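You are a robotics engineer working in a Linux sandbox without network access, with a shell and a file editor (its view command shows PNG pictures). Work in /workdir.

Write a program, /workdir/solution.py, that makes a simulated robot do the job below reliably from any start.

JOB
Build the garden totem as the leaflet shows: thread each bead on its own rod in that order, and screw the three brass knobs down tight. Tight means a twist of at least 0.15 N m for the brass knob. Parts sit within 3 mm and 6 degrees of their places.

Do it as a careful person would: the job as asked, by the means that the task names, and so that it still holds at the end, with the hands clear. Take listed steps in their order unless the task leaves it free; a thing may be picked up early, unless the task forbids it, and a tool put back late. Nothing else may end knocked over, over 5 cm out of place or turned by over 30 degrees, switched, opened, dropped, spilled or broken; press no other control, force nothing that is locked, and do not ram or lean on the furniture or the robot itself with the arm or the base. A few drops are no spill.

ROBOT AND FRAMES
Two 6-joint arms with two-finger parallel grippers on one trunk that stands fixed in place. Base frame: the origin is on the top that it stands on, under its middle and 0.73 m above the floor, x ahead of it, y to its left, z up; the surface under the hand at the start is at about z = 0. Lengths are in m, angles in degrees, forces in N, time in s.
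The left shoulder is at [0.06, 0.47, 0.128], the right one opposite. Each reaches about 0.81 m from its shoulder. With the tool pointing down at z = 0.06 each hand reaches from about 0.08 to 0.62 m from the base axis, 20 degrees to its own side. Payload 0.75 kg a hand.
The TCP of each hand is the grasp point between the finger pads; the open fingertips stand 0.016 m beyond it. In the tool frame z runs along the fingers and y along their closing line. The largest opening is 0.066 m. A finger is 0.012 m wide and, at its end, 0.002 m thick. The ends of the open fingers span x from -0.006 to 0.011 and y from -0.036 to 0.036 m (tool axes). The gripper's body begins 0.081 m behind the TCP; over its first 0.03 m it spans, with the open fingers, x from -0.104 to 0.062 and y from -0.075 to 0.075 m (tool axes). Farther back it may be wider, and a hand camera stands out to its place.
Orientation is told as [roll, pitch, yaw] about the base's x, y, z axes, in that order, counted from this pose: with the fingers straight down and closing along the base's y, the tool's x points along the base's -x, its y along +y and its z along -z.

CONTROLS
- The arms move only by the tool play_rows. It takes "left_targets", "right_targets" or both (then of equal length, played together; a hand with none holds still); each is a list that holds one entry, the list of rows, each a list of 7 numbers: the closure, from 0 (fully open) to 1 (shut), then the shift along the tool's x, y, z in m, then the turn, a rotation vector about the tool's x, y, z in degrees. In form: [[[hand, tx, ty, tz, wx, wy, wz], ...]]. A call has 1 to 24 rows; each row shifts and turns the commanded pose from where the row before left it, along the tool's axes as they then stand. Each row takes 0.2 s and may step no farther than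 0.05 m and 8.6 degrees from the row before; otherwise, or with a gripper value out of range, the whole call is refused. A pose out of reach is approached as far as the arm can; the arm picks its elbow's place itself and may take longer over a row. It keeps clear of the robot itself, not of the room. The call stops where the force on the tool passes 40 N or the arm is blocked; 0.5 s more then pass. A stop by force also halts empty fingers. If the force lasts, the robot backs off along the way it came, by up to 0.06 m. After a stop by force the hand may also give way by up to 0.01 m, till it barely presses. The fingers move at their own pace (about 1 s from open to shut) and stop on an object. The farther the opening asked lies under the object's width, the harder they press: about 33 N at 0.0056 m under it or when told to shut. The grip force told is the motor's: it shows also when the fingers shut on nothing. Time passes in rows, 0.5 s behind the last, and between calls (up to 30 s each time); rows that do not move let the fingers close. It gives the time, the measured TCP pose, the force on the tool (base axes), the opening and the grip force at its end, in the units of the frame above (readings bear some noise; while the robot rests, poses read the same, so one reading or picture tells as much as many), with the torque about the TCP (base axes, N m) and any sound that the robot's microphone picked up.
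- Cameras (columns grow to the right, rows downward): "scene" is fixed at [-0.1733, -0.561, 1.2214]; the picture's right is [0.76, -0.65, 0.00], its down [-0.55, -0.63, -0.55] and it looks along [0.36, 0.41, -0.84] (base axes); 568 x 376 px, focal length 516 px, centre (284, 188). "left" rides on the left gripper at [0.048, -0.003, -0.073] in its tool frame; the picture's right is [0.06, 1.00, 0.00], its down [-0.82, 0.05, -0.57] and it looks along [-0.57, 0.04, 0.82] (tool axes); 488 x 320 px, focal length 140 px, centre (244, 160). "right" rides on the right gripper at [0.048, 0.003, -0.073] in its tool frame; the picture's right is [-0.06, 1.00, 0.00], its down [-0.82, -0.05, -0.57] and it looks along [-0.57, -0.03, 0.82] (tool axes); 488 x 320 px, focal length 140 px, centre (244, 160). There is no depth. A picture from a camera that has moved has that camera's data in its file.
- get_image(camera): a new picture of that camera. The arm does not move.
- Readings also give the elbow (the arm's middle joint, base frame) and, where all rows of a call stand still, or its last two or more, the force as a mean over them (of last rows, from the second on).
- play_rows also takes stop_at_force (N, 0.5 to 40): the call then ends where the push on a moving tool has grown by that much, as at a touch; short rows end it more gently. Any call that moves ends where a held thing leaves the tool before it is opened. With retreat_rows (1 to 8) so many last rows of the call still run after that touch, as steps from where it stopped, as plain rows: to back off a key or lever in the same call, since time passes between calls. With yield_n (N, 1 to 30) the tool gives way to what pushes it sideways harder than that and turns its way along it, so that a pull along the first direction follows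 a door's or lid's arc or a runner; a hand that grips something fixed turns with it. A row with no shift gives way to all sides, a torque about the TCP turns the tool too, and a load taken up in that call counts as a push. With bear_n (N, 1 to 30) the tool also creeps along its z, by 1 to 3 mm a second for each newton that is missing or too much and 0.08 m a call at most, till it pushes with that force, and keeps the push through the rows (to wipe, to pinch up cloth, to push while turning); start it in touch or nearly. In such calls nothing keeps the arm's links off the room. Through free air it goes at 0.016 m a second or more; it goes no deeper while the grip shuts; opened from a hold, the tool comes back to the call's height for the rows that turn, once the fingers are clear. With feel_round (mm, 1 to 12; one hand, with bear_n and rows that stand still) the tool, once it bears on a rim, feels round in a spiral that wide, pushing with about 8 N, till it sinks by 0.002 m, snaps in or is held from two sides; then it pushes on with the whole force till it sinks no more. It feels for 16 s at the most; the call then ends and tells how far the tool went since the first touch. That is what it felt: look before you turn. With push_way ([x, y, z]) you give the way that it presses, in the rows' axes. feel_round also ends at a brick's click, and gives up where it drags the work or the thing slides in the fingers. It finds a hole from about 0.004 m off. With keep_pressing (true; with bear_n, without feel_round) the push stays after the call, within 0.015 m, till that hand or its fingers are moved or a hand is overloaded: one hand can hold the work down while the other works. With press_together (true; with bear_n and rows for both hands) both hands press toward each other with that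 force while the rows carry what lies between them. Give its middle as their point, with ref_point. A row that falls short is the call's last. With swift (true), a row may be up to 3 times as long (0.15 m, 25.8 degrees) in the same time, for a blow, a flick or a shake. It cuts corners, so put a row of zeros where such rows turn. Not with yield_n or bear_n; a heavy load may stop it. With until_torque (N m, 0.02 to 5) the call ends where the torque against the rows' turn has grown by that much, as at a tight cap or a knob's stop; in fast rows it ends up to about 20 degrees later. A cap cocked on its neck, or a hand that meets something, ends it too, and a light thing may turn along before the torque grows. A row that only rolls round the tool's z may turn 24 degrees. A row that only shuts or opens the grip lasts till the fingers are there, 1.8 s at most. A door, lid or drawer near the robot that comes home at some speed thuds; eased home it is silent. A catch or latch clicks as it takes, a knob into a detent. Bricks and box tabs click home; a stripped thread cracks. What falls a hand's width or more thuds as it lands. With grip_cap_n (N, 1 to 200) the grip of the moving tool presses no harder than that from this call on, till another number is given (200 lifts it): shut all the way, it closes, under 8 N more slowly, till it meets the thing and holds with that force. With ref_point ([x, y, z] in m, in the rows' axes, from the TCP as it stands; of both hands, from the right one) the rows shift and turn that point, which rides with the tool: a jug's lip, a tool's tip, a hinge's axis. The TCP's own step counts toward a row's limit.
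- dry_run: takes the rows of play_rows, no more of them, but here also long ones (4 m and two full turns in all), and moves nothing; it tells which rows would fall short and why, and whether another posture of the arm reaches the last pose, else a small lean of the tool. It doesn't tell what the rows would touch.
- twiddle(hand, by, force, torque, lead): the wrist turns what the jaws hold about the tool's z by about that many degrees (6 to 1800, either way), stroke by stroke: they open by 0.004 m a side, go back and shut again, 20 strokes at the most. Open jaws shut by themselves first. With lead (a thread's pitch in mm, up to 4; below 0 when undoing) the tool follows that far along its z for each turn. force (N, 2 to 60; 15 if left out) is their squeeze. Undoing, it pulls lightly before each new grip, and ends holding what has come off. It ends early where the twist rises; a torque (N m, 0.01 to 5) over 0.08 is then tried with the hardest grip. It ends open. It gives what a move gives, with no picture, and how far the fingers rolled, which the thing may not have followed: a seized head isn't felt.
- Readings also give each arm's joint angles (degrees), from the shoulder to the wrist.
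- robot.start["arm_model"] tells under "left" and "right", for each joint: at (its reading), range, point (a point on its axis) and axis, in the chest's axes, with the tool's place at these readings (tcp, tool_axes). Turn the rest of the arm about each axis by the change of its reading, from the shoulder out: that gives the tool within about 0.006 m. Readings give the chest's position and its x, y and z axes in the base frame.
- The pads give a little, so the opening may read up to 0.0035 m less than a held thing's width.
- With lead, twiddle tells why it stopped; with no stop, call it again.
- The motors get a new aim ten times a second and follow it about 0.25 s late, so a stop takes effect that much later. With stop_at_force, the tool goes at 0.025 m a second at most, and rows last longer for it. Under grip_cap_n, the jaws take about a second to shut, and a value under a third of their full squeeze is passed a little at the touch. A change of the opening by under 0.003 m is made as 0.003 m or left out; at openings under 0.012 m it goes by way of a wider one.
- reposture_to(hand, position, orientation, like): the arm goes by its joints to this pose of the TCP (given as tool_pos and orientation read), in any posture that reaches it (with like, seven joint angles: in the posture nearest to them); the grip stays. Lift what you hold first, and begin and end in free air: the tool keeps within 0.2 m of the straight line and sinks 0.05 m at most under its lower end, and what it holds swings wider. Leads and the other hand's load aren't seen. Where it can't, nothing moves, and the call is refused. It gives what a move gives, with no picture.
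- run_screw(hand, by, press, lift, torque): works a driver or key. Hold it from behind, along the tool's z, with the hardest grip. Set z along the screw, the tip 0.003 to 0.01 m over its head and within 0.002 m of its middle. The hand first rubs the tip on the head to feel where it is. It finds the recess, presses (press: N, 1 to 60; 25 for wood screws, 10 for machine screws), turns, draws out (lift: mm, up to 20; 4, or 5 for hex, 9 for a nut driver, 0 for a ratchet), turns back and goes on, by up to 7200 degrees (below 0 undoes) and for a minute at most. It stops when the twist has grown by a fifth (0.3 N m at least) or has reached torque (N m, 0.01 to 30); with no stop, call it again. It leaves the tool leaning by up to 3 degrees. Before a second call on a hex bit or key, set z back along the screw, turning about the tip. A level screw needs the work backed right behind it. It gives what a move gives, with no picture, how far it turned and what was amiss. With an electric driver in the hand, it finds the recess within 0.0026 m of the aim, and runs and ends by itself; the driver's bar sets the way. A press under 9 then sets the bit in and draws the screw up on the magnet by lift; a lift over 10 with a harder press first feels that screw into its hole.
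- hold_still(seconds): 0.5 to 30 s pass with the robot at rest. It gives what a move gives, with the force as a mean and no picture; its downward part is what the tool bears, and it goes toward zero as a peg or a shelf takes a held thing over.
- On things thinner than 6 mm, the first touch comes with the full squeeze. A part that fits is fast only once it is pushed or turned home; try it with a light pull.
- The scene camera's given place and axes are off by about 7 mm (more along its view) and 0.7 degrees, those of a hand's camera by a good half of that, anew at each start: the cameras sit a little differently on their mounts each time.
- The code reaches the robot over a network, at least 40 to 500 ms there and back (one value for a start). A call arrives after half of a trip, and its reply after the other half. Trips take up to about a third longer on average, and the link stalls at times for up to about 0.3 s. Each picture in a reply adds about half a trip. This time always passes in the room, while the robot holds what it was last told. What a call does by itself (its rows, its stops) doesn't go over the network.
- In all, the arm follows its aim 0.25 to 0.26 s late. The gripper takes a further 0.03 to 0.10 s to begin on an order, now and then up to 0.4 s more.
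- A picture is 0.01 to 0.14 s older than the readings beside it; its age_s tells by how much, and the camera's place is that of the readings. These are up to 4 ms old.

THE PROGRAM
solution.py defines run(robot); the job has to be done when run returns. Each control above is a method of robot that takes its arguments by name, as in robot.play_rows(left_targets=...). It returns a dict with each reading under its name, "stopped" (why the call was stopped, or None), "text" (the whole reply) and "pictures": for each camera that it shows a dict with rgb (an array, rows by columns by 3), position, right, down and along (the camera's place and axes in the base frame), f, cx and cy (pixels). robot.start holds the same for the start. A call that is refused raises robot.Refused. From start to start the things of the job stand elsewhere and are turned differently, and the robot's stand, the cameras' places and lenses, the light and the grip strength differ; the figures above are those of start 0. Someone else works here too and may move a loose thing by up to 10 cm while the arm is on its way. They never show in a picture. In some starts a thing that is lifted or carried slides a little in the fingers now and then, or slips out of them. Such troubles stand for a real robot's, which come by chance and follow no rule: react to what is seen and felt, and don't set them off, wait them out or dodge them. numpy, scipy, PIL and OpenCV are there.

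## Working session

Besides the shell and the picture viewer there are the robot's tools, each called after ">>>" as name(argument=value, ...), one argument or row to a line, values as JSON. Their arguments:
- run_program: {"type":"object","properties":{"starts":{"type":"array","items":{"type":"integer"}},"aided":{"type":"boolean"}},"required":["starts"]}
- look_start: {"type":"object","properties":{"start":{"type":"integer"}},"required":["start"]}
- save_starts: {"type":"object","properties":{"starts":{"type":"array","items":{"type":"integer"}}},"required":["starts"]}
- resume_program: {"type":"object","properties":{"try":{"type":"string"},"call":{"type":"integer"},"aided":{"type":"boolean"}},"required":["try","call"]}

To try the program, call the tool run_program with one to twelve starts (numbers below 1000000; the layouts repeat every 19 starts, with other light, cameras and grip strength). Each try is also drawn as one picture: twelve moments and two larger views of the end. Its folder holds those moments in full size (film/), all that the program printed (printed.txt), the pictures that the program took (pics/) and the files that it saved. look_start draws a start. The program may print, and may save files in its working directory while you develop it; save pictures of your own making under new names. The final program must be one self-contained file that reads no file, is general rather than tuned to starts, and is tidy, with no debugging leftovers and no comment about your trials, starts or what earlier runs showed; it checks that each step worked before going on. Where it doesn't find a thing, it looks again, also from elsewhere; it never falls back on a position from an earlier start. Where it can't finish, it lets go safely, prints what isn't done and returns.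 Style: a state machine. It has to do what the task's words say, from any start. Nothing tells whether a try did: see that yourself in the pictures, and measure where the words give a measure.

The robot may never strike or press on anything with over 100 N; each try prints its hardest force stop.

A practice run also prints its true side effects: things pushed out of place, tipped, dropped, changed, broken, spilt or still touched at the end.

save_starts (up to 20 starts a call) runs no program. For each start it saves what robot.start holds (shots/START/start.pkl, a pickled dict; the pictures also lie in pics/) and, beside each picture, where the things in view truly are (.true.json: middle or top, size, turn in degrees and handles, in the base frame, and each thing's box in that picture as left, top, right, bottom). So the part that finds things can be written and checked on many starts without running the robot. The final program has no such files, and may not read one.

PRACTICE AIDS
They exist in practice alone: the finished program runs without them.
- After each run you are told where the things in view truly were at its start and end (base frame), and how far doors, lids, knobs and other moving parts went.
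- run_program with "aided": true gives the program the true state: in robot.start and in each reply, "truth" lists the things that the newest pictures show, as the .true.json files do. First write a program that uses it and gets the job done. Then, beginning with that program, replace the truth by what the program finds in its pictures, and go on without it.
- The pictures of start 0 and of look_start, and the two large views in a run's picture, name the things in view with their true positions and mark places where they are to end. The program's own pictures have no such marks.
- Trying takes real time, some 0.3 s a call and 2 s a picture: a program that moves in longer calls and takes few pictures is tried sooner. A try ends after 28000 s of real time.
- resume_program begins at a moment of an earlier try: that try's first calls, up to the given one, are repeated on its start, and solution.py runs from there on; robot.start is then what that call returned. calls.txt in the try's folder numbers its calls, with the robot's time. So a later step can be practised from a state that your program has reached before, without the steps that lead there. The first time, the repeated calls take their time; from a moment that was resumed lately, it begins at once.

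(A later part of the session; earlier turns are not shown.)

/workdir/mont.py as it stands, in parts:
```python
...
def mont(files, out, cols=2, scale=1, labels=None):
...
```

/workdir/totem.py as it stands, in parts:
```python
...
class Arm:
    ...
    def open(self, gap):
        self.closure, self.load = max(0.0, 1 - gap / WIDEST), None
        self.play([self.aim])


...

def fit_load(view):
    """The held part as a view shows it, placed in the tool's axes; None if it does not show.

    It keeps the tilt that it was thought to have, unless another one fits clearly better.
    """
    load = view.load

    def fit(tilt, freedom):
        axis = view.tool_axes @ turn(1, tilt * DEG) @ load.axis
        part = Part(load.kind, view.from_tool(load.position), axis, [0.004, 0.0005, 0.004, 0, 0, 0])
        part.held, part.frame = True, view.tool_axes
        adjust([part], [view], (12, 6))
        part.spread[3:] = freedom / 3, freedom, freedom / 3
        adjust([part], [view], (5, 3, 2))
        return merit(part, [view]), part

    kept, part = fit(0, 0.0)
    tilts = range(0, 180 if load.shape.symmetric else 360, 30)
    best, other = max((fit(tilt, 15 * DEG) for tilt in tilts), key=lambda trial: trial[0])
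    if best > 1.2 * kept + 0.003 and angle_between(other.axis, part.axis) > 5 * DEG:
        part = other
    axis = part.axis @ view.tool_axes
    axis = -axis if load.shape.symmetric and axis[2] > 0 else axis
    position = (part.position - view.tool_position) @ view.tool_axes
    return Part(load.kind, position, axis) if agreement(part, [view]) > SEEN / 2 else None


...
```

```bash
cd /workdir && cat src/p3_scene.py
```

```text
# ---------------------------------------------------------------------------------------------
# Finding the things on the table
# ---------------------------------------------------------------------------------------------

GLAZES = ("green", "blue", "brown", "yellow", "white")
FLAT = [0.05, 0.05, 0.0007, 0.3 * DEG, 0.3 * DEG, 0.1]     # spreads of a part that sits flat
FREE = [0.05, 0.05, 0.006, 0.4, 0.4, 0.4]                  # and of one that may lie anyhow
SEEN = 0.3                                                 # agreement that shows a thing is there


def grid(xs, ys, height):
    return np.stack([*np.meshgrid(xs, ys, indexing="ij"), np.full((len(xs), len(ys)), height)], -1)


def learn_wood(views):
    """Take each camera's colour for the board, whose middle lies straight ahead of the robot."""
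    points = grid(np.arange(0.24, 0.44, 0.01), np.arange(-0.3, 0.31, 0.01), BOARD_SIZE[2])
    for calibration in {view.calibration for view in views}:
        colours = [view.sample(view.project(points)[0])[view.sees(points, view.bare, 0)]
                   for view in views if view.calibration is calibration]
        logs = np.log(np.concatenate(colours) + 4)
        light = logs.mean(1, keepdims=True)
        calibration.wood = np.median(logs - light, 0) + np.median(light)


def blobs(view):
    """Patches of a part's size in a glaze that stands out, as (glaze, pixel, height)."""
    tint = view.tint(cv2.GaussianBlur(view.rgb, (0, 0), 0.6))
    for glaze in GLAZES[:-1]:
        mask = ((MATERIALS[glaze](*tint) > 0.5) & (view.bare < 0)).astype(np.uint8)
        for outline in cv2.findContours(mask, cv2.RETR_EXTERNAL, cv2.CHAIN_APPROX_SIMPLE)[0]:
            moments = cv2.moments(cv2.convexHull(outline))
            if moments["m00"] >= 6:
                pixel = np.array([moments["m10"], moments["m01"]]) / moments["m00"]
                depth = view.project(view.on_level(pixel, 0.023))[1]
                area = moments["m00"] * (depth / view.focal) ** 2 / np.linalg.norm(view.rays(pixel))
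                if 0.012 < 2 * np.sqrt(area / np.pi) < 0.07:
                    yield glaze, pixel, 0.023


def holes(view):
    """Dark pits in a bare clay face, as (the glaze round it or else "barrel", pixel, height)."""
    light = cv2.GaussianBlur(np.log(view.rgb[..., 0] + 20), (0, 0), 0.8)
    pits = (light == cv2.erode(light, np.ones((7, 7)))) & (view.bare < 0)
    pits &= cv2.blur(light, (9, 9)) - light > 0.08
    for pixel in np.argwhere(pits)[:, ::-1].astype(float):
        rings = view.on_level(pixel, 0.031) + [circle(0.0075, 0), circle(0.015, -0.003)]
        face, body = np.moveaxis(view.tint(view.sample(view.project(rings)[0])), 1, 0)
        depth = np.sort(face[2])[1] - view.tint(view.sample(pixel[None, None]))[2].item()
        if depth > 0.25 and MATERIALS["wood"](*face).mean() > 0.4:
            share, glaze = max((MATERIALS[glaze](*body).mean(), glaze) for glaze in GLAZES)
            yield glaze if share > 0.4 else "barrel", pixel, 0.031


def sightings(view):
    return [(word, pixel, height) for word, pixel, height in (*blobs(view), *holes(view))
            if within_sight(view, view.on_level(pixel, height))]


def within_sight(view, point):
    sight = view.position - point
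    return np.linalg.norm(sight) < 0.48 and unit(sight)[2] > 0.45 and -0.1 < point[0] < 0.8


def align_views(views):
    """A first calibration: the joint offsets that bring all sightings of a part together."""
    seen = [(view, word, pixel, height) for view in views for word, pixel, height in sightings(view)
            if view.on_level(pixel, height)[0] < 0.47]
    alike = np.array([[a[0] is not b[0] and a[1] == b[1] for b in seen] for a in seen])
    calibrations = list(dict.fromkeys(view.calibration for view in views))
    stiffness = np.concatenate([c.joints.spread for c in calibrations]) ** -2.0
    for blur in np.geomspace(0.02, 0.004, 10):
        motions = {view: joint_twists(view.calibration.side, view.joints) for view in views}
        points, jacobian = np.zeros((len(seen), 2)), np.zeros((len(seen), 2, len(stiffness)))
        for k, (view, _, pixel, height) in enumerate(seen):
            point, ray = view.on_level(pixel, height), view.rays(pixel)
            moves = motions[view][:3] + np.cross(motions[view][3:].T, point).T
            slot = 6 * calibrations.index(view.calibration)
            points[k] = point[:2]
            jacobian[k, :, slot:slot + 6] = moves[:2] - np.outer(ray[:2] / ray[2], moves[2])
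        bonds = alike * np.exp(-np.sum((points[:, None] - points) ** 2, 2) / (2 * blur ** 2))
        bonds /= np.sqrt(np.outer(bonds.sum(1) + 1, bonds.sum(1) + 1)) * blur ** 2
        springs = np.diag(bonds.sum(1)) - bonds
        pull = -stiffness * np.concatenate([c.joints.value for c in calibrations])
        matrix = np.diag(stiffness)
        for axis in range(2):
            matrix += jacobian[:, axis].T @ springs @ jacobian[:, axis]
            pull -= jacobian[:, axis].T @ springs @ points[:, axis]
        for calibration, step in zip(calibrations, np.linalg.solve(matrix, pull).reshape(-1, 6)):
            calibration.joints.shift(step)
        for view in views:
            view.place()


def overlay(views, points, material):
    """How well each point of a grid suits a material, mostly by the nearest views of it."""
    total, weights = 0, 1e-3
    for view in views:
        weight = view.sees(points, view.bare, 0) / np.sum((points - view.position) ** 2, -1) ** 2
        suits = MATERIALS[material](*view.tint(view.sample(view.project(points)[0])))
        total, weights = total + weight * suits, weights + weight
    return (total / weights).astype(np.float32)


def find_rectangle(views, material, size, height):
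    """The place and axes of the level rectangle that best stands out as this material."""
    cell = 0.005
    points = grid(np.arange(0.05, 0.62, cell), np.arange(-0.55, 0.55, cell), height)
    suits = overlay(views, points, material)
    span = np.arange(-int(size[1] / cell * 0.7), int(size[1] / cell * 0.7) + 1) * cell
    best = []
    for yaw in np.arange(-90, 90, 4) * DEG:
        outside = (abs(grid(span, span, 0) @ turn(2, yaw)) - size / 2)[..., :2].max(-1)
        inner, rim = outside < 0, (outside >= 0) & (outside < 0.025)
        kernel = (inner / inner.sum() - rim / rim.sum()).astype(np.float32)
        match = cv2.filter2D(suits, -1, kernel, borderType=cv2.BORDER_REPLICATE)
        best.append((match.max(), yaw, match.argmax()))
    _, yaw, cell_index = max(best)
    return points.reshape(-1, 3)[cell_index], turn(2, yaw)


def best_views(views, point, count):
    """Near views that show a point, from directions as different as there are."""
    views = [view for view in views if within_sight(view, point)
             and view.sees(point + circle(0.015, 0, 4), view.bare, 0).all()]
    chosen = []

    def cost(view):
        sight = view.position - point
        repeats = sum(np.exp(-angle_between(sight, c.position - point) / 0.3) for c in chosen)
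        return np.linalg.norm(sight) * (1 + repeats)

    while views and len(chosen) < count:
        chosen.append(min(views, key=cost))
        views.remove(chosen[-1])
    return chosen


def seeds(views, base):
    """Places at which several sightings agree, each with a word of the kinds it may be."""
    seen = {}
    for view in views:
        for word, pixel, height in sightings(view):
            height += BASE_SIZE[2] * (base.inside(view.on_level(pixel, height + BASE_SIZE[2])) > 0)
            seen.setdefault(word, []).append(view.on_level(pixel, height)[:2])
    for word, points in seen.items():
        points = np.array(points)
        while len(points):
            apart = np.linalg.norm(points[:, None] - points, axis=2)
            middle = np.exp(-(apart / 0.008) ** 2).sum(1).argmax()
            group = points[apart[middle] < 0.011]
            place = np.r_[group.mean(0), 0.02]
            if len(group) >= min(2, len(best_views(views, place, 3)) / 2):
                yield word, place
            points = points[apart[middle] > 0.019]


def lying_axes(kind):
    """The ways other than flat in which a kind may come to rest."""
    ways = ([(45, range(0, 360, 60)), (90, range(0, 360, 60)), (135, range(0, 360, 60)), (180, [0])]
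            if kind == KNOB else [(35, range(0, 360, 90)), (90, range(0, 180, 45))])
    return [turn(2, azimuth * DEG) @ turn(1, tilt * DEG) @ UP
            for tilt, azimuths in ways for azimuth in azimuths]


class Scene:
    """Where everything is. Loose parts are those that still have to go on a rod."""

    def __init__(self, views, stacks):
        learn_wood(views)
        adjust([Fingers(np.zeros(3))], views[::2], (20, 10, 5), calibrate=True)
        for view in views:
            view.place()
        align_views(views)
        place, axes = find_rectangle(views, "wood", BOARD_SIZE, BOARD_SIZE[2])
        self.board = Board(place, axes, [0.02, 0.02, 0, 0, 0, 0.05])
        adjust([self.board], views, (6, 3))
        leaflets = [self.try_leaflet(across, views[::2]) for across in (-0.06, -0.02, 0.02, 0.06)]
        self.leaflet = max(leaflets, key=lambda leaflet: agreement(leaflet, views[::2]))
        self.loose, self.mistakes = [], []
        self.find_base(views, stacks)
        self.find_parts(views)
        self.refine(views)

    def try_leaflet(self, across, views):
        """Fit the leaflet, which stands behind the board, from a guess of how far to the left."""
        leaflet = Leaflet(self.board.world(BOARD_SIZE * [0.5, 0, -1] + [0.04, across, 0]),
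                          self.board.axes @ turn(1, SHEET_LEAN - np.pi / 2),
                          [0.02, 0.03, 0.001, 0.003, 0.01, 0.06])
        adjust([leaflet], views, (14, 8, 5, 3))
        return leaflet

    def refine(self, views):
        """Fit all things and both calibrations together."""
        beads = [part for part in self.loose if part.kind != KNOB]
        adjust([self.board, self.base, *beads, Fingers(np.zeros(3))], views, (4, 3, 2),
               self.bodies(), calibrate=True)
        adjust([self.leaflet], views, (3, 2), self.bodies())
        for part in self.loose:
            self.settle(part, best_views(views, part.position, 5))

    def missing(self, view):
        """The kinds that are neither loose nor on a rod, nor in the hand that took this view."""
        known = [part.kind for part in [*self.loose, view.load] if part] + sum(self.base.stacks, [])
        return list((Counter(BEADS + [KNOB] * len(LEAFLET)) - Counter(known)).elements())

    def bodies(self, without=None):
        return [body for body in [self.base, *self.loose] if body is not without]

    def ground(self, point):
        return max(self.board.ground(point), self.base.ground(point))

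    def find_base(self, views, stacks):
        """Look for the base, and tell its front by the label."""
        height = BOARD_SIZE[2] + BASE_SIZE[2]
        base = Base(*find_rectangle(views, "slate", BASE_SIZE, height), [[] for _ in RODS])
        adjust([base], views, (5, 3))
        label = grid(np.linspace(0.027, 0.038, 4), np.linspace(-0.04, 0.04, 12), 0)
        back, front = (overlay(views, base.world(label * sign), "dark").mean() for sign in (1, -1))
        self.base = Base(base.position, base.axes @ turn(2, np.pi * (front > back)), stacks)

    def follow_base(self, views):
        """Fit the base anew near where it stood; False, and no change, if it is not found there."""
        fits, others = [], self.bodies(without=self.base)
        for x, y, yaw in [(0, 0, 0), *product((-0.007, 0.007), (-0.007, 0.007), (-0.07, 0.07))]:
            base = self.base.levelled()
            base.shift(np.array([x, y, 0, 0, 0, yaw]))
            for reaches in ((9, 5), (3, 2)):
                adjust([base], views, reaches, [base, *others])
            fits.append((agreement(base, views, [base, *others]), base))
            if fits[-1][0] > 1.5 * SEEN:
                break
        score, base = max(fits, key=lambda fit: fit[0])
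        self.base = base if score > SEEN else self.base
        return score > SEEN

    def follow_rod(self, rod, view):
        """Move the base by the little that brings a rod's end to where a close view shows it."""
        end = Rod(self.base, rod, [0.001, 0.001, 0.0002, 0, 0, 0])
        adjust([end], [view], (2, 2), [self.base])
        self.base.position = self.base.position + end.position - self.base.tip(rod)
        return agreement(end, [view], [self.base]) > SEEN / 2

    def topmost(self, rod, view, rise=0.0, doubt=0.004):
        """The part that a rod should bear last, about so far above its seat, as a view shows it."""
        seated = self.base.threaded(rod)[-1]
        rest = Base(self.base.position, self.base.axes, self.base.stacks)
        rest.stacks[rod] = rest.stacks[rod][:-1]
        view = view.behind([rest] if seated.kind != KNOB else [])
        part = Part(seated.kind, seated.position + rise * UP, UP, [0.001, 0.001, doubt, 0, 0, 0])
        adjust([part], [view], (8, 4, 2))
        near = np.linalg.norm(part.position - seated.position - rise * UP) < 0.008
        return part if near and agreement(part, [view]) > 0.8 * SEEN else None

    def gap_below(self, knob, rod, view):
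        """How high a held knob is over a rod's beads, which may have come up with it or not."""
        mouth, fits = view.from_tool(knob.mouth), []
        gap = mouth - self.base.top(rod)
        for lift in (0 * UP, gap - TRAVEL * UP):
            beads = [Part(bead.kind, bead.position + lift, UP, [0.002, 0.002, 0.004, 0, 0, 0])
                     for bead in self.base.threaded(rod)[-2:]]
            wide = max(beads, key=lambda bead: bead.shape.radius)
            adjust([wide], [view], (6, 3, 2), beads)
            fits.append((agreement(wide, [view], beads), (gap - lift - wide.value[:3])[2]))
        return max(fits)[1]

    def try_part(self, kind, place, axis, views, close=False):
        """Fit one kind at a place; gives the merit of the fit, and the part."""
        part = Part(kind, place, axis, FREE[:3] + [0, 0, 0])
        part.position[2] = self.ground(place) + part.shape.extent(-axis[2])
        adjust([part], views, (10, 5) if close else ())
        part.loosen(FREE)
        adjust([part], views, (4, 3, 2))
        clearance = part.position[2] - part.shape.extent(-part.axis[2])
        resting = -0.006 < clearance < max(self.ground(place), BOARD_SIZE[2]) + 0.008
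        near = np.hypot(*(part.position - place)[:2]) < 0.02
        return merit(part, views) if resting and near else -1.0, part

    def find_parts(self, views, lying=True):
        """Look for the kinds that are missing, and take the best fits as loose parts."""
        wanted, tried = self.missing(views[-1]), []
        views = [view.behind(self.base.parts) for view in views]

        def overlaps(place, radius):
            return any(np.hypot(*(place - part.position)[:2]) < 0.7 * (radius + part.shape.radius)
                       for part in self.loose)

        places = [(word, place, best_views(views, place, 3))
                  for word, place in seeds(views, self.base)
                  if self.leaflet.local(place)[2] > 0 or abs(self.leaflet.local(place)[1]) > 0.22]
        for upright, enough in ((True, 0.07), (False, -0.005))[:1 + lying]:
            for (word, place, near), kind in product(places, sorted(set(wanted))):
                suits = word in kind.replace("brass", "yellow")
                if suits and near and not overlaps(place, 0.005):
                    tried += [self.try_part(kind, place, axis, near)
                              for axis in ([UP] if upright else lying_axes(kind))]
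            tried.sort(key=lambda trial: -trial[0] * (1 - 0.2 * ramp(trial[1].tilt, 0.3, 0.8)))
            for score, part in tried:
                mistaken = any(kind == part.kind and np.linalg.norm(place - part.position) < 0.01
                               for kind, place in self.mistakes) and score < 0.05
                if (score > enough and part.kind in wanted and not mistaken
                        and not overlaps(part.position, part.shape.radius)):
                    wanted.remove(part.kind)
                    self.loose.append(part)
                    self.settle(part, best_views(views, part.position, 5))

    def settle(self, part, views, reaches=(3, 2)):
        """Set a part flat on what it stands on if it is nearly so, and fit it again."""
        edge = min(abs(slab.inside(part.position)) for slab in (self.board, self.base))
        flat = part.tilt < (25 if edge > part.shape.radius else 8) * DEG
        if flat:
            part.axes = np.eye(3)
            part.position = np.r_[part.position[:2], self.ground(part.position) + part.shape.half]
        part.loosen(FLAT if flat else FREE)
        adjust([part], views, reaches, self.bodies(without=part))

    def follow_part(self, part, views):
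        """Fit a loose part anew from where it lay; False, and no change, if it is not there."""
        before = copy(part)
        part.loosen(FLAT if part.tilt < 2 * DEG else [0.05, 0.05, 0.001, 0.05, 0.05, 0.05])
        adjust([part], views, (8, 4, 2), self.bodies(without=part))
        found = agreement(part, views, self.bodies(without=part)) > 0.7 * SEEN
        if not found:
            part.position, part.axes = before.position, before.axes
        return found

    def recognise(self, part, views):
        """Learn from close views how a part lies; if it is not there, it is loose no more."""
        views = [view.behind(self.base.parts) for view in views]
        score, best = max((self.try_part(part.kind, part.position, axis, views, close=True)
                           for axis in [UP, part.axis, *lying_axes(part.kind)]),
                          key=lambda trial: trial[0])
        if score < 0.01:
            self.loose.remove(part)
            self.mistakes.append((part.kind, part.position))
            return False
        part.position, part.axes = best.position, best.axes
        self.settle(part, views)
        return True

    def in_doubt(self, part, views):
        """Whether views that should show a loose part well fail to."""
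        views, others, trial = best_views(views, part.position, 3), self.bodies(part), copy(part)
        if evidence(part, views, others)[1] < 4 * part.shape.radius:
            return False
        trial.loosen([0.004, 0.004, 0.001, 0, 0, 0])
        adjust([trial], views, (4, 2), others)
        return agreement(trial, views, others) < SEEN / 2

    def review(self, views, thorough=False):
        """Look for the parts that are missing or not where they were; True if any was found."""
        doubted = [part for part in self.loose if self.in_doubt(part, views)]
        self.loose = [part for part in self.loose if part not in doubted]
        count = len(self.loose)
        if self.missing(views[-1]):
            self.find_parts(views, lying=thorough)
        found = len(self.loose) > count
        for part in doubted:
            self.loose += [part] if part.kind in self.missing(views[-1]) else []
        return found
```

```bash
cd /workdir && cat mont.py; ls runs/051_start66/pics | sed -n '232,242p' | tr '\n' ' '; for r in runs/051_* runs/04[67]* runs/03[67]*; do echo "== $r"; awk '/^catch_thread/{if(l)print l; l=$2" "$4" "$7; p=1; n=0; next} p&&/^ +(move|fit_load|gap_below|topmost|!)/{s=$0; gsub(/^ +/,"",s); gsub(/\(was.*\)/,"",s); l=l" | "s} p&&/^regrip t/{l=l" ->regrip"} p&&/topmost/{p=0} p&&/^probe/{l=l" ->probe";p=0} END{print l}' $r/trace.txt | sed 's/fit_load/fit/; s/gap_below/GAP/; s/move//g; s/  */ /g' | cut -c1-190; done
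```

```text
import sys, numpy as np
from PIL import Image, ImageDraw
def mont(files, out, cols=2, scale=1, labels=None):
    ims=[Image.open(f).convert('RGB') if isinstance(f,str) else Image.fromarray(f) for f in files]
    ims=[i.resize((int(i.width*scale),int(i.height*scale)),Image.LANCZOS) for i in ims]
    w=max(i.width for i in ims);h=max(i.height for i in ims)
    rows=(len(ims)+cols-1)//cols
    M=Image.new('RGB',(w*cols,h*rows))
    for k,i in enumerate(ims):
        d=ImageDraw.Draw(i)
        l=labels[k] if labels else (files[k] if isinstance(files[k],str) else str(k))
        d.text((2,2),str(l)[-40:],fill=(255,0,255))
        M.paste(i,((k%cols)*w,(k//cols)*h))
    M.save(out)
if __name__=='__main__':
    mont(sys.argv[4:],sys.argv[1],int(sys.argv[2]),float(sys.argv[3]))
1185_right.png 1187_right.json 1187_right.png 1189_right.json 1189_right.png 1191_right.json 1191_right.png 1194_right.json 1194_right.png 1197_left.json 1197_left.png == runs/051_start57
t1735 p277 0 | [-0.2 -0.6 -3. ] | fit 0.63 [-0.5 0. 8.4] tilt 0 gap 24.0 | GAP 18.9 ->probe
t1782 p278 0 | [-3.5 1. -2.7] | fit 0.67 [ 6.5 -0.1 6.5] tilt 44 gap 24.0 | GAP 8.2 | [-3.3 2.2 5.2] | ! 1793.1 ['heard: thud'] None ->regrip | topmost 0.00 None
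t1905 p293 0 | [-0.5 0.1 1.5] | fit 0.60 [0.7 0.1 8. ] tilt -0 gap 24.0 | GAP 22.7 ->probe
t1927 p294 0 | [ 1.1 -0.5 -5.8] | fit 0.45 [9.3 0.1 0.9] tilt -0 gap 24.0 | GAP 16.7 ->probe
t1943 p295 0 | [ 0.1 -0. 0.3] | fit 0.50 [4.1 0.3 6.5] tilt -0 gap 24.0 | GAP 21.1 ->probe
t1965 p296 0 | [-2.5 1.7 3.2] | fit 0.63 [-0.1 -0.1 11. ] tilt -0 gap 24.0 | GAP 10.4 ->probe
t1986 p297 0 | [-4.3 1.5 0.8] | fit 0.59 [ 0.9 -0.1 9.8] tilt -0 gap 24.0 | GAP 2.1 | [-0.5 1.5 5.2] ->regrip | topmost 0.00 None
t2279 p336 0 | [ 0.7 1.9 -9.7] ->regrip | topmost 0.50 [-3.5 3.4 5.8]
t2661 p374 1 | [ -0.1 -0.1 -11.9] ->regrip | topmost 0.62 [-1.2 -0.9 5.6]
== runs/051_start63
t1240 p130 0 | [ -0.3 0.4 -11.6] ->regrip | topmost 0.61 [ 0.7 -0.2 5.6]
t1498 p145 2 | [ 0.6 3. -7.4] | fit 0.56 [0.3 0.1 5.8] tilt 0 gap 24.2 | GAP 3.3 | [1. 4.3 1.2] ->regrip | topmost 0.48 [-4.6 1.9 5.7]
t1845 p171 1 | [ 0.1 -0.3 -11.8] ->regrip | topmost 0.48 [-0.2 -1.3 5.5]
== runs/051_start66
t1123 p116 0 | [-1.7 1.8 -8.9] | fit 0.55 [-0.5 -0.1 11.6] tilt -163 gap 23.9 | GAP 19.6 ->probe
t1143 p117 0 | [-1.4 1.7 -3.2] | fit 0.62 [0.6 0.3 7.5] tilt 0 gap 23.9 | GAP -3.5 | [-6.3 -2.1 2.6] ->regrip | ! 1157.3 ['heard: thud, thud, thud'] None | topmost 0.16 None
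t1286 p132 0 | [-2.4 1.5 -5.7] | fit 0.53 [3.3 0.1 2.5] tilt -0 gap 23.9 | GAP 6.4 | [-0.3 6.3 0.9] ->regrip | topmost 0.47 [-0.1 4.2 5.8]
t1644 p160 2 | [-0.2 0.1 -2.1] | fit 0.60 [ 0.8 -0.1 5.4] tilt 0 gap 23.9 | GAP 21.6 ->probe
t1677 p161 2 | [ 0.1 0.2 -11.8] ->regrip | topmost 0.44 [0.4 0.3 5.7]
== runs/051_start67
t1448 p160 0 | [-2. 2. -6.3] | fit 0.52 [3.2 0.3 3.7] tilt 0 gap 23.9 | GAP 9.9 | [-0.7 6.3 1. ] ->regrip | topmost 0.33 [-0.1 4. 5.8]
t1936 p201 2 | [ 0.1 0.3 -11.8] ->regrip | topmost 0.50 [0.2 0.4 5.7]
t2174 p219 1 | [ 1.1 -1.6 -1. ] | fit 0.56 [-1. -0.1 7.7] tilt 0 gap 23.9 | GAP 24.8 ->probe
t2223 p220 1 | [ 0.6 -0.7 -11.7] ->regrip | topmost 0.24 None
== runs/051_start68
t1328 p136 0 | [ 0.1 0.2 -11.8] ->regrip | topmost 0.58 [0.4 1.1 5.7]
t1742 p163 2 | [-1.8 1.2 -7.2] | fit 0.52 [0.9 0.1 4.8] tilt -1 gap 24.2 | GAP 3.7 | [-0.4 1.3 2.5] ->regrip | topmost 0.47 [-1. 1.2 5.8]
t1961 p177 1 | [ 0.2 -0.3 -11.3] ->regrip | topmost 0.62 [-0.2 -1.2 5.6]
== runs/051_start69
t1154 p96 0 | [-2.4 0.8 -7.1] | fit 0.51 [ 4. -0.1 3.6] tilt -0 gap 24.2 | GAP 8.5 | [-1.7 1.6 2.8] ->regrip | topmost 0.45 [-1.6 0.2 5.7]
t1413 p115 2 | [ 0.1 0.2 -11.9] ->regrip | topmost 0.48 [-0.4 0.4 5.7]
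t1785 p139 1 | [ 1.4 -0.2 -12.1] ->regrip | topmost 0.33 [-0.8 -0.3 5.6]
== runs/051_start70
t996 p107 0 | [ 3.6 -3.3 -6.7] | fit 0.52 [3.3 0.1 3.1] tilt 0 gap 23.8 | GAP 7.9 | [-0.6 -3.4 1.2] ->regrip | topmost 0.46 [ 1.6 -2.2 5.7]
t1258 p124 2 | [ -0.8 0.7 -11.5] ->regrip | topmost 0.41 [-0.4 -0.8 5.6]
t1518 p143 1 | [-0.3 1. 1.3] | fit 0.59 [-0.2 -0.2 6.2] tilt 0 gap 24.1 | GAP 21.0 ->probe
t1584 p144 1 | [ 0. 0.2 -11.7] ->regrip | topmost 0.50 [-0. 1.4 5.6]
== runs/051_start71
t1252 p112 0 | [-3.2 0.7 -7.4] | fit 0.52 [0.3 0.4 4.9] tilt 0 gap 24.0 | GAP 7.2 | [1.4 3.6 0.5] ->regrip | topmost 0.46 [1.5 1.8 5.7]
t1686 p142 2 | [-0.1 -0.6 -0.9] | fit 0.61 [0.8 0. 9.9] tilt 0 gap 24.0 | GAP 21.9 ->probe
t1746 p143 2 | [ 0.2 0.3 -11.8] ->regrip | topmost 0.45 [1.1 1. 5.7]
t2120 p171 1 | [ 1. -0.4 -12.1] ->regrip | topmost 0.44 [ 1. -1.1 5.6]
== runs/051_start72
t1277 p124 0 | [ -0.4 -0.1 -11.8] ->regrip | topmost 0.55 [1.3 0.8 5.7]
t1548 p142 2 | [ 0.6 0.4 -11.5] ->regrip | topmost 0.48 [-0.2 -0.4 5.6]
t1816 p160 1 | [ 0.2 0.4 -11.7] ->regrip | topmost 0.51 [0.9 1.1 5.6]
== runs/051_start73
t957 p94 0 | [-0.2 0. 0.6] | fit 0.58 [-0.7 0.4 9.6] tilt 0 gap 24.0 | GAP 19.0 ->probe
t975 p95 0 | [-1.6 -0.8 0.4] | fit 0.63 [-1.3 0.8 8.9] tilt 0 gap 24.0 | GAP 14.5 ->probe
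t994 p96 0 | [-0.3 0.1 -0.9] | fit 0.62 [-1.8 0.8 7.2] tilt 0 gap 24.0 | GAP 13.5 ->probe
t1010 p97 0 | [ 0.1 -0.5 0.2] | fit 0.55 [-2.8 0.6 6.3] tilt 0 gap 24.0 | GAP 14.8 ->probe
t1025 p98 0 | [ 0.8 -0.5 2.5] | fit 0.57 [-2.5 0.6 6.2] tilt 0 gap 24.0 | GAP 16.6 ->probe
t1041 p99 0 | [0.5 0.5 0.6] | fit 0.58 [-2.1 0.6 5.7] tilt 0 gap 24.0 | GAP 15.4 ->probe
t1059 p100 0 | [-1.4 -0.4 -0.2] | fit 0.62 [-1.7 0.8 6. ] tilt 0 gap 24.0 | GAP 14.5 ->probe
t1074 p101 0 | [0.9 0.8 0.6] | fit 0.62 [-1.7 0.9 6.1] tilt 0 gap 24.0 | GAP 14.9 ->probe
t1094 p102 0 | [-0. -0.5 -1. ] | fit 0.62 [-1.6 0.8 5.9] tilt 0 gap 24.0 | GAP 13.1 ->probe
t1109 p103 0 | [-0.4 1.7 0.4] | fit 0.60 [-2. 0.9 6.3] tilt 0 gap 24.0 | GAP 14.7 ->probe
t1126 p104 0 | [-0.5 0.7 0.4] | fit 0.74 [3.9 0.3 0.2] tilt 42 gap 24.0 | GAP 22.9 ->probe
t1143 p105 0 | [-0.6 1. -0.1] | fit 0.75 [3.8 0.2 0.3] tilt 42 gap 24.0 | GAP 22.8 ->probe
t1163 p106 0 | [-1.1 1. -0.1] | fit 0.60 [-1.7 0.8 6. ] tilt 0 gap 24.0 | GAP 14.1 ->probe
t1181 p107 0 | [-0. 2.5 -0.5] | fit 0.61 [-0.9 0.5 -2. ] tilt 0 gap 23.1 | GAP 21.1 ->probe
t1201 p108 0 | [-1.3 0.2 1.9] | fit 0.64 [-0.8 0.4 -2.2] tilt 0 gap 23.1 | GAP 24.0 ->probe
t1221 p109 0 | [-1.8 0.2 0.3] | fit 0.67 [ 2.1 0.3 -0.6] tilt 68 gap 22.8 | GAP 27.7 ->probe
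t1242 p110 0 | [-5.8 -2.4 0.8] | fit 0.47 [-0. 0.2 2.3] tilt -167 gap 22.8 | GAP 40.1 ->probe
t1262 p111 0 | [-3.5 -1.3 1.1] | fit 0.64 [ 2.1 0.4 -0.8] tilt 66 gap 22.5 | GAP 28.4 ->probe
t1282 p112 0 | [-5.8 -2.6 1.6] | fit 0.71 [ 2.4 0.3 -1.4] tilt 64 gap 22.5 | GAP 29.1 ->probe
t1302 p113 0 | [2.1 4.2 0.6] | fit 0.67 [1.9 0.3 0.6] tilt 76 gap 22.5 | GAP 28.3 ->probe
t1370 p121 0 | [-5.9 -0.8 -8.1] | fit 0.56 [2.6 0. 4.7] tilt 0 gap 23.7 | GAP 9.1 | [-3.8 1.8 1. ] ->regrip | topmost 0.41 [-3.4 0. 5.8]
t1618 p138 2 | [-2.6 0. -4.5] | fit 0.63 [ 2.2 0. 14.3] tilt -0 gap 24.0 | GAP 3.7 | [-2.3 -1.8 4.8] ->regrip | topmost 0.49 [-1.8 -1.2 5.7]
t1932 p167 1 | [ 0.2 -0.2 -11.9] ->regrip | topmost 0.29 [-2.8 -2.5 5.6]
== runs/051_start74
t1042 p107 0 | [ 0.9 0. -1.4] | fit 0.69 [-0.6 0.1 5.8] tilt 0 gap 24.0 | GAP 19.4 ->probe
t1058 p108 0 | [ 4.9 4.8 -5.7] | fit 0.77 [3.1 0.1 3. ] tilt 44 gap 23.7 | GAP 15.0 ->probe
t1079 p109 0 | [ 6.5 5. -0.3] | fit 0.76 [2.5 0.1 3.8] tilt 46 gap 23.7 | GAP 20.7 ->probe
t1099 p110 0 | [ 8.1 5.9 -1.1] | fit 0.69 [2.4 0.1 2.6] tilt 44 gap 23.7 | GAP 14.1 ->probe
t1118 p111 0 | [ 6.6 5.3 -1. ] | fit 0.64 [2. 0.1 2.7] tilt 46 gap 23.7 | GAP 15.6 ->probe
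t1139 p112 0 | [ 6.5 5.3 -0.2] | fit 0.70 [2. 0.1 3.3] tilt 47 gap 23.7 | GAP 21.0 ->probe
t1157 p113 0 | [ 8.5 6.2 -0.3] | fit 0.73 [1.8 0.1 2.9] tilt 46 gap 23.7 | GAP 14.5 ->probe
t1178 p114 0 | [5.3 4.1 0.1] | fit 0.69 [1.3 0.1 2.8] tilt 45 gap 23.7 | GAP 16.3 ->probe
t1196 p115 0 | [ 3.6 3.6 -2.8] | fit 0.66 [1.8 0.1 2.9] tilt 46 gap 23.7 | GAP 12.1 ->probe
t1215 p116 0 | [ 9. 7.2 -0.4] | fit 0.71 [1.8 0. 2.8] tilt 46 gap 23.7 | GAP 10.9 ->probe
t1233 p117 0 | [ 7.3 6.1 -3.9] | fit 0.73 [2. 0.1 2.3] tilt 45 gap 23.7 | GAP 8.6 | [-1. -0.4 2.1] ->regrip | topmost 0.03 None
t1367 p132 0 | [ -1.2 -0.1 -11.1] ->regrip | topmost 0.52 [-0.2 1.1 5.7]
t1601 p150 2 | [ 1.5 4.2 -7.4] | fit 0.54 [ 0.8 -0. 8.6] tilt -1 gap 24.3 | GAP 3.7 | [-1.3 -0.6 1.4] ->regrip | topmost 0.48 [-1.6 -0.3 5.6]
t1843 p174 1 | [ -1. 1.6 -11.4] ->regrip | topmost 0.68 [-0.1 4.6 5.7]
== runs/051_start75
t1297 p108 0 | [ -0. 0.3 -11.9] ->regrip | topmost 0.60 [1.1 0.6 5.6]
t1669 p132 2 | [-2.4 1.4 -5. ] | fit 0.56 [-0.6 0.2 4.7] tilt 1 gap 23.8 | GAP 5.5 | [ 2. 6.7 -0. ] ->regrip | topmost 0.49 [2.7 4.7 5.8]
t2160 p161 1 | [0.2 0.4 2.1] | fit 0.66 [-0. 0.1 9.6] tilt -0 gap 24.2 | GAP 23.3 ->probe
t2182 p162 1 | [ 0.1 -0.3 -11.8] ->regrip | topmost 0.52 [ 0.2 -1.2 5.6]
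== runs/046_start61
t1388 p172 0 | [ 1.3 -2.7 -6.2] | fit 0.72 [0.8 0. 4.8] tilt 16 gap 24.0 | GAP 5.0 | [-4.9 3.3 2.5] ->regrip | topmost 0.50 [-4.2 4.3 5.7]
t1627 p187 2 | [ -1. 0.7 -11.5] ->regrip | topmost 0.48 [ 0.6 -0.7 5.7]
t1955 p217 1 | [ -0.1 0.9 -11.7] ->regrip | topmost 0.52 [-0.6 -0.6 5.6]
== runs/047_start62
t1136 p126 0 | [ 1.1 1.3 -13.3] ->regrip | topmost 0.54 [-0.4 3.2 5.8]
t1422 p145 2 | [ 2.5 2.7 -5.6] | fit 0.58 [ 0.4 -0. 8.1] tilt -0 gap 24.1 | GAP 4.2 | [-3.3 1.6 0.1] ->regrip | topmost 0.44 [-3.6 2.6 5.7]
t1728 p169 1 | [ -0.1 -0.6 -12. ] ->regrip | topmost 0.53 [-0.6 -0.8 5.6]
== runs/036_start40
t1153 p148 0 | [ -0.4 1. -11.8] ->regrip | topmost 0.53 [0.2 0.3 5.7]
t1398 p167 2 | [ 1. -0.4 -11.2] ->regrip | topmost 0.45 [1.6 0.8 5.6]
t1647 p185 1 | [ -0.5 1. -12.2] ->regrip | topmost 0.52 [-0.2 -1.1 5.6]
== runs/036_start41
t1614 p143 0 | [ 0.7 1.3 -1.7]
the has the | fit 0.69 [-0.4 0.1 0.8] tilt 1 gap 23.8 | fit_load 0.70 [-0.4 0.2 0.7] tilt 1 gap 23.8 | [-0.5 0.3 0.1] | [-1.1 -0.4 3.4]
t1642 p145 0 | [-3.1 0.1 -4.8]
the has the | fit 0.55 [-0. 0.2 4.8] tilt 1 gap 23.8 | fit_load 0.58 [-0.1 0.2 4.9] tilt 1 gap 24.1 | fit_load 0.67 [-0.1 0.2 4.9] tilt 1 gap 24.1 | fit_load 0.69 [-0.1 0.2 4.9] tilt 1 gap 2
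t1738 p161 0 | [-1.8 0.3 -4.9]
the has the | fit 0.57 [-3.5 0.1 9.2] tilt 1 gap 23.8 | fit_load 0.64 [-0.6 0.3 5.9] tilt 1 gap 23.8 | [ 2. -0.5 1.3] | [ 0.8 -1.3 1.4] | [1.4 0.8 0.1] | [ 0.1 -0.1 -0.2] | fit_load 0.72 [-0
t1940 p179 2 | [ 0.1 0. -12. ] ->regrip | topmost 0.46 [-3.4 -0.2 5.8]
t2362 p204 1 | [ 0.3 -0.2 -11.8] ->regrip | topmost 0.36 [-2.6 -1.6 5.6]
t2780 p230 0 | [-3.7 1.8 -5.4]
the has the | fit 0.55 [-1.6 0.1 8.6] tilt -1 gap 24.1 | fit_load 0.64 [0.4 0.1 6.4] tilt -1 gap 24.1 | [-2.5 0.5 -0.2] | [-1.3 0.1 2.8]
t2814 p232 0 | [-3. 1.7 -6.9]
the has the | fit 0.60 [-1.3 0.1 8.3] tilt -1 gap 24.1 | fit_load 0.64 [0.5 0.1 6.2] tilt -1 gap 24.1 | [-1.5 0.2 -0.5] | [-1.3 0.5 2.7]
t2844 p234 0 | [-3.1 2.1 -5.6]
the has the | fit 0.65 [0.3 0. 6.5] tilt -1 gap 24.1 | fit_load 0.72 [0.7 0.1 5.9] tilt -1 gap 24.1 | [-1.5 0.7 1. ] | [-0.2 0.6 2.5] | [-0.9 -0.3 0.6] | [-1.9 0.4 0.5] | fit_load 0.67 [1. 0
== runs/037_start46
t1626 p154 0 | [-3.6 -0.6 -6.4] | fit 0.52 [0.5 0. 0.9] tilt 1 gap 23.9 | GAP 7.5 | [0.6 3. 0.8] ->regrip | topmost 0.50 [0.2 2.6 5.8]
t1850 p168 2 | [0.1 0.7 0.7] | fit 0.63 [-1.6 0.1 8.1] tilt 1 gap 23.9 | GAP 25.6
the has the | fit 0.58 [-1.4 0.1 7.9] tilt 1 gap 23.9 | fit_load 0.68 [-2.4 0.1 8.9] tilt 1 gap 23.9 | [2. 1.1 1.1] | [1.4 1.6 6.5]
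t1883 p171 2 | [0.6 0.5 1.2] | fit 0.62 [-1.4 0.1 7.8] tilt 1 gap 23.9 | GAP 24.4
the has the | fit 0.56 [-1.3 0.1 7.7] tilt 1 gap 23.9 | fit_load 0.66 [-2.4 0.1 8.9] tilt 1 gap 23.9 | [2.3 1. 2.1] | [1.4 1.8 6.9]
t1915 p174 2 | [0.1 1.3 1.2] | fit 0.60 [-1.5 0.1 7.9] tilt 1 gap 23.9 | GAP 26.0
the has the | fit 0.63 [-1.9 0.1 8.3] tilt 1 gap 23.9 | fit_load 0.68 [-1.8 0.1 8. ] tilt 1 gap 23.9 | [ 0.9 -1.2 1.4] | [-0.8 -0.3 0.9] | [0.2 1.2 0.3] | [-0.7 -0.5 -1.8] | fit_load 0.81 [-
t2001 p182 1 | [ 1.4 -0.3 -12.3] ->regrip | topmost 0.40 [0.4 0.1 5.6]
t2230 p196 2 | [0. 0.7 0.4] | fit 0.52 [1.2 0. 5.4] tilt 0 gap 23.9 | GAP 22.9
the has the | fit 0.56 [0. 0.1 6.7] tilt 0 gap 23.9 | fit_load 0.64 [-1. -0. 7.7] tilt 0 gap 23.9 | [2.3 0.5 0.3] | [0.6 1.6 7.1]
t2261 p199 2 | [0.7 1.3 0.9] | fit 0.52 [0.1 0.1 6.5] tilt 0 gap 23.9 | GAP 23.2
the has the | fit 0.56 [0.3 0.1 6.4] tilt 0 gap 23.9 | fit_load 0.63 [-1. 0. 7.7] tilt 0 gap 23.9 | [0.4 0.9 0.7] | [0.4 0.8 6.9]
t2294 p202 2 | [0. 1.1 1.9] | fit 0.53 [0.2 0.1 6.4] tilt 0 gap 23.9 | GAP 25.0
the has the | fit 0.56 [0.2 0.1 6.3] tilt 0 gap 23.9 | fit_load 0.67 [-0.5 -0. 6.9] tilt 0 gap 23.9 | [ 0.6 -0.2 0.9] | [0.1 0.7 0.6] | [ 0.2 -0.8 1.8] | [-0.4 -0.4 -0.6] | fit_load 0.64 [0.
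t2431 p216 2 | [0. 0.7 2.6] | fit 0.55 [1.3 0. 7.6] tilt 0 gap 23.9 | GAP 25.4
the has the | fit 0.61 [-0. 0.1 9.1] tilt 0 gap 23.9 | fit_load 0.67 [-1. 0. 10.2] tilt 0 gap 23.9 | [-0.2 1.4 1.4] | [0.4 0.5 6.4]
t2464 p219 2 | [ 0.3 -0.3 1.5] | fit 0.55 [0.2 0.2 8.7] tilt 0 gap 23.9 | GAP 23.2
the has the | fit 0.58 [0.4 0.1 8.6] tilt 0 gap 23.9 | fit_load 0.67 [-1.2 0. 10.3] tilt 0 gap 23.9 | [0. 0.6 1.7] | [-0.5 0.7 6.2]
t2492 p222 2 | [-0.3 0.4 2.4] | fit 0.52 [-0. 0.1 9. ] tilt 0 gap 23.9 | GAP 24.5
the has the | fit 0.57 [-0.1 0.1 9.1] tilt 0 gap 23.9 | fit_load 0.68 [-0.5 -0.1 9.3] tilt 0 gap 23.9 | [-1.3 -0.8 1.6] | [-1.1 -1.7 0.2] | [-0.8 -0.8 1.4] | [-1.6 -0.8 -0.5] | fit_load 0.66
t2573 p230 2 | [0. 0.3 0.5] | fit 0.54 [-0.3 0.1 8.5] tilt -0 gap 24.1 | GAP 22.4
the has the | fit 0.58 [0.5 0.1 7.7] tilt -0 gap 24.1 | fit_load 0.76 [1. 0. 7.4] tilt 11 gap 24.1 | fit_load 0.70 [1.4 0.1 7.2] tilt 11 gap 24.1 | [ 0.4 -2.2 1.6] | [-0.7 -0.4 -0.1] | [ 0.6
== runs/037_start64
t1047 p112 0 | [ 0.3 -0.4 -12. ] ->regrip | topmost 0.54 [-0.3 -0.4 5.7]
t1319 p132 2 | [ 1.7 -2.1 -5.2] | fit 0.58 [1.1 0. 6.6] tilt 1 gap 24.1 | GAP 3.5 | [-3.1 -0.2 1.8] ->regrip | topmost 0.40 [-4.5 1.1 5.8]
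t1721 p163 1 | [ 0.3 -0.7 -11.7] ->regrip | topmost 0.66 [ 0.3 -0.5 5.6]
```

```bash
cd /workdir && cat rp.py; cat > crop.py <<'EOF'
import sys,glob,numpy as np
from PIL import Image
from mont import mont
def pic(run,n):
    fs=sorted((f for f in glob.glob(f'/workdir/runs/{run}/pics/*.png')),key=lambda f:(int(f.split('/')[-1].split('_')[0]),f))
    fs=[f for f in fs if not f.split('/')[-1].startswith('000_')]
    return fs[n-1]
if __name__=='__main__':
    out,cols,scale=sys.argv[1],int(sys.argv[2]),float(sys.argv[3]); box=eval(sys.argv[4])
    ims=[];labels=[]
    for a in sys.argv[5:]:
        run,ns=a.split(':')
        for n in ns.split(','):
            im=Image.open(pic(run,int(n))).convert('RGB'); ims.append(np.array(im.crop(box) if box else im)); labels.append(run[4:]+' p'+n)
    mont(ims,out,cols,scale,labels)
EOF
python crop.py m1.png 4 2.4 "(164,90,324,250)" 051_start66:116,117,118,119 051_start57:277,278,279,280 051_start74:107,108,109,118
```

```text
from dev import *
import glob,json
from PIL import Image
class Run:
    def __init__(s,name):
        s.dir=glob.glob(f'/workdir/runs/{name}*')[0];s.log=pickle.load(open(s.dir+'/log.pkl','rb'))
        s.files=[f for f in sorted(glob.glob(s.dir+'/pics/*.png'),key=lambda f:int(os.path.basename(f).split('_')[0])) if not os.path.basename(f).startswith('000')]
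        s.files=s.files[-len(s.log):]
    def get(s,n,cal=None):
        n-=s.log[0]['n']-1;e=s.log[n-1];d=pickle.loads(e['blob']);c=Calibration.__new__(Calibration);c.side=e['side']
        j,m,c.wood,c.camera_position,c.camera_axes=(pickle.loads(s.log[cal-1]['blob']) if cal else d)['cal'][c.side]
        c.joints=Unknown(np.array([0.9,0.6,0.7,2.3,1.5,2.3])*DEG);c.mount=Unknown([0.004]*3+[0.4*DEG]*3);c.joints.value=j;c.mount.value=m
        def P(t):
            if t is None: return None
            p=Part(t[0],t[1]);p.axes=t[2];return p
        pic=dict(e['picture'],rgb=np.array(Image.open(s.files[n-1]).convert('RGB')))
        v=View(c,pic,e['gap'],P(d['load']));v.entry=e;S=None
        if 'base' in d:
            S=Scene.__new__(Scene);S.board=Board(*d['board'][1:]);S.leaflet=Leaflet(*d['leaflet'][1:]);S.base=Base(*d['base'][1:],d['stacks'])
            S.base.stacks=d['stacks'];S.loose=[P(t) for t in d['loose']];S.mistakes=[]
            S.part=min(S.loose,key=lambda p:np.linalg.norm(p.position-d['part'][1]),default=None) if d['part'] else None
        return v,S
    def where(s,*states): return [e['n'] for e in s.log if e['state'] in states]
def room(load,v):
    p=Part(load.kind,v.from_tool(load.position),v.tool_axes@load.axis);p.held=True;p.frame=v.tool_axes;return p
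```

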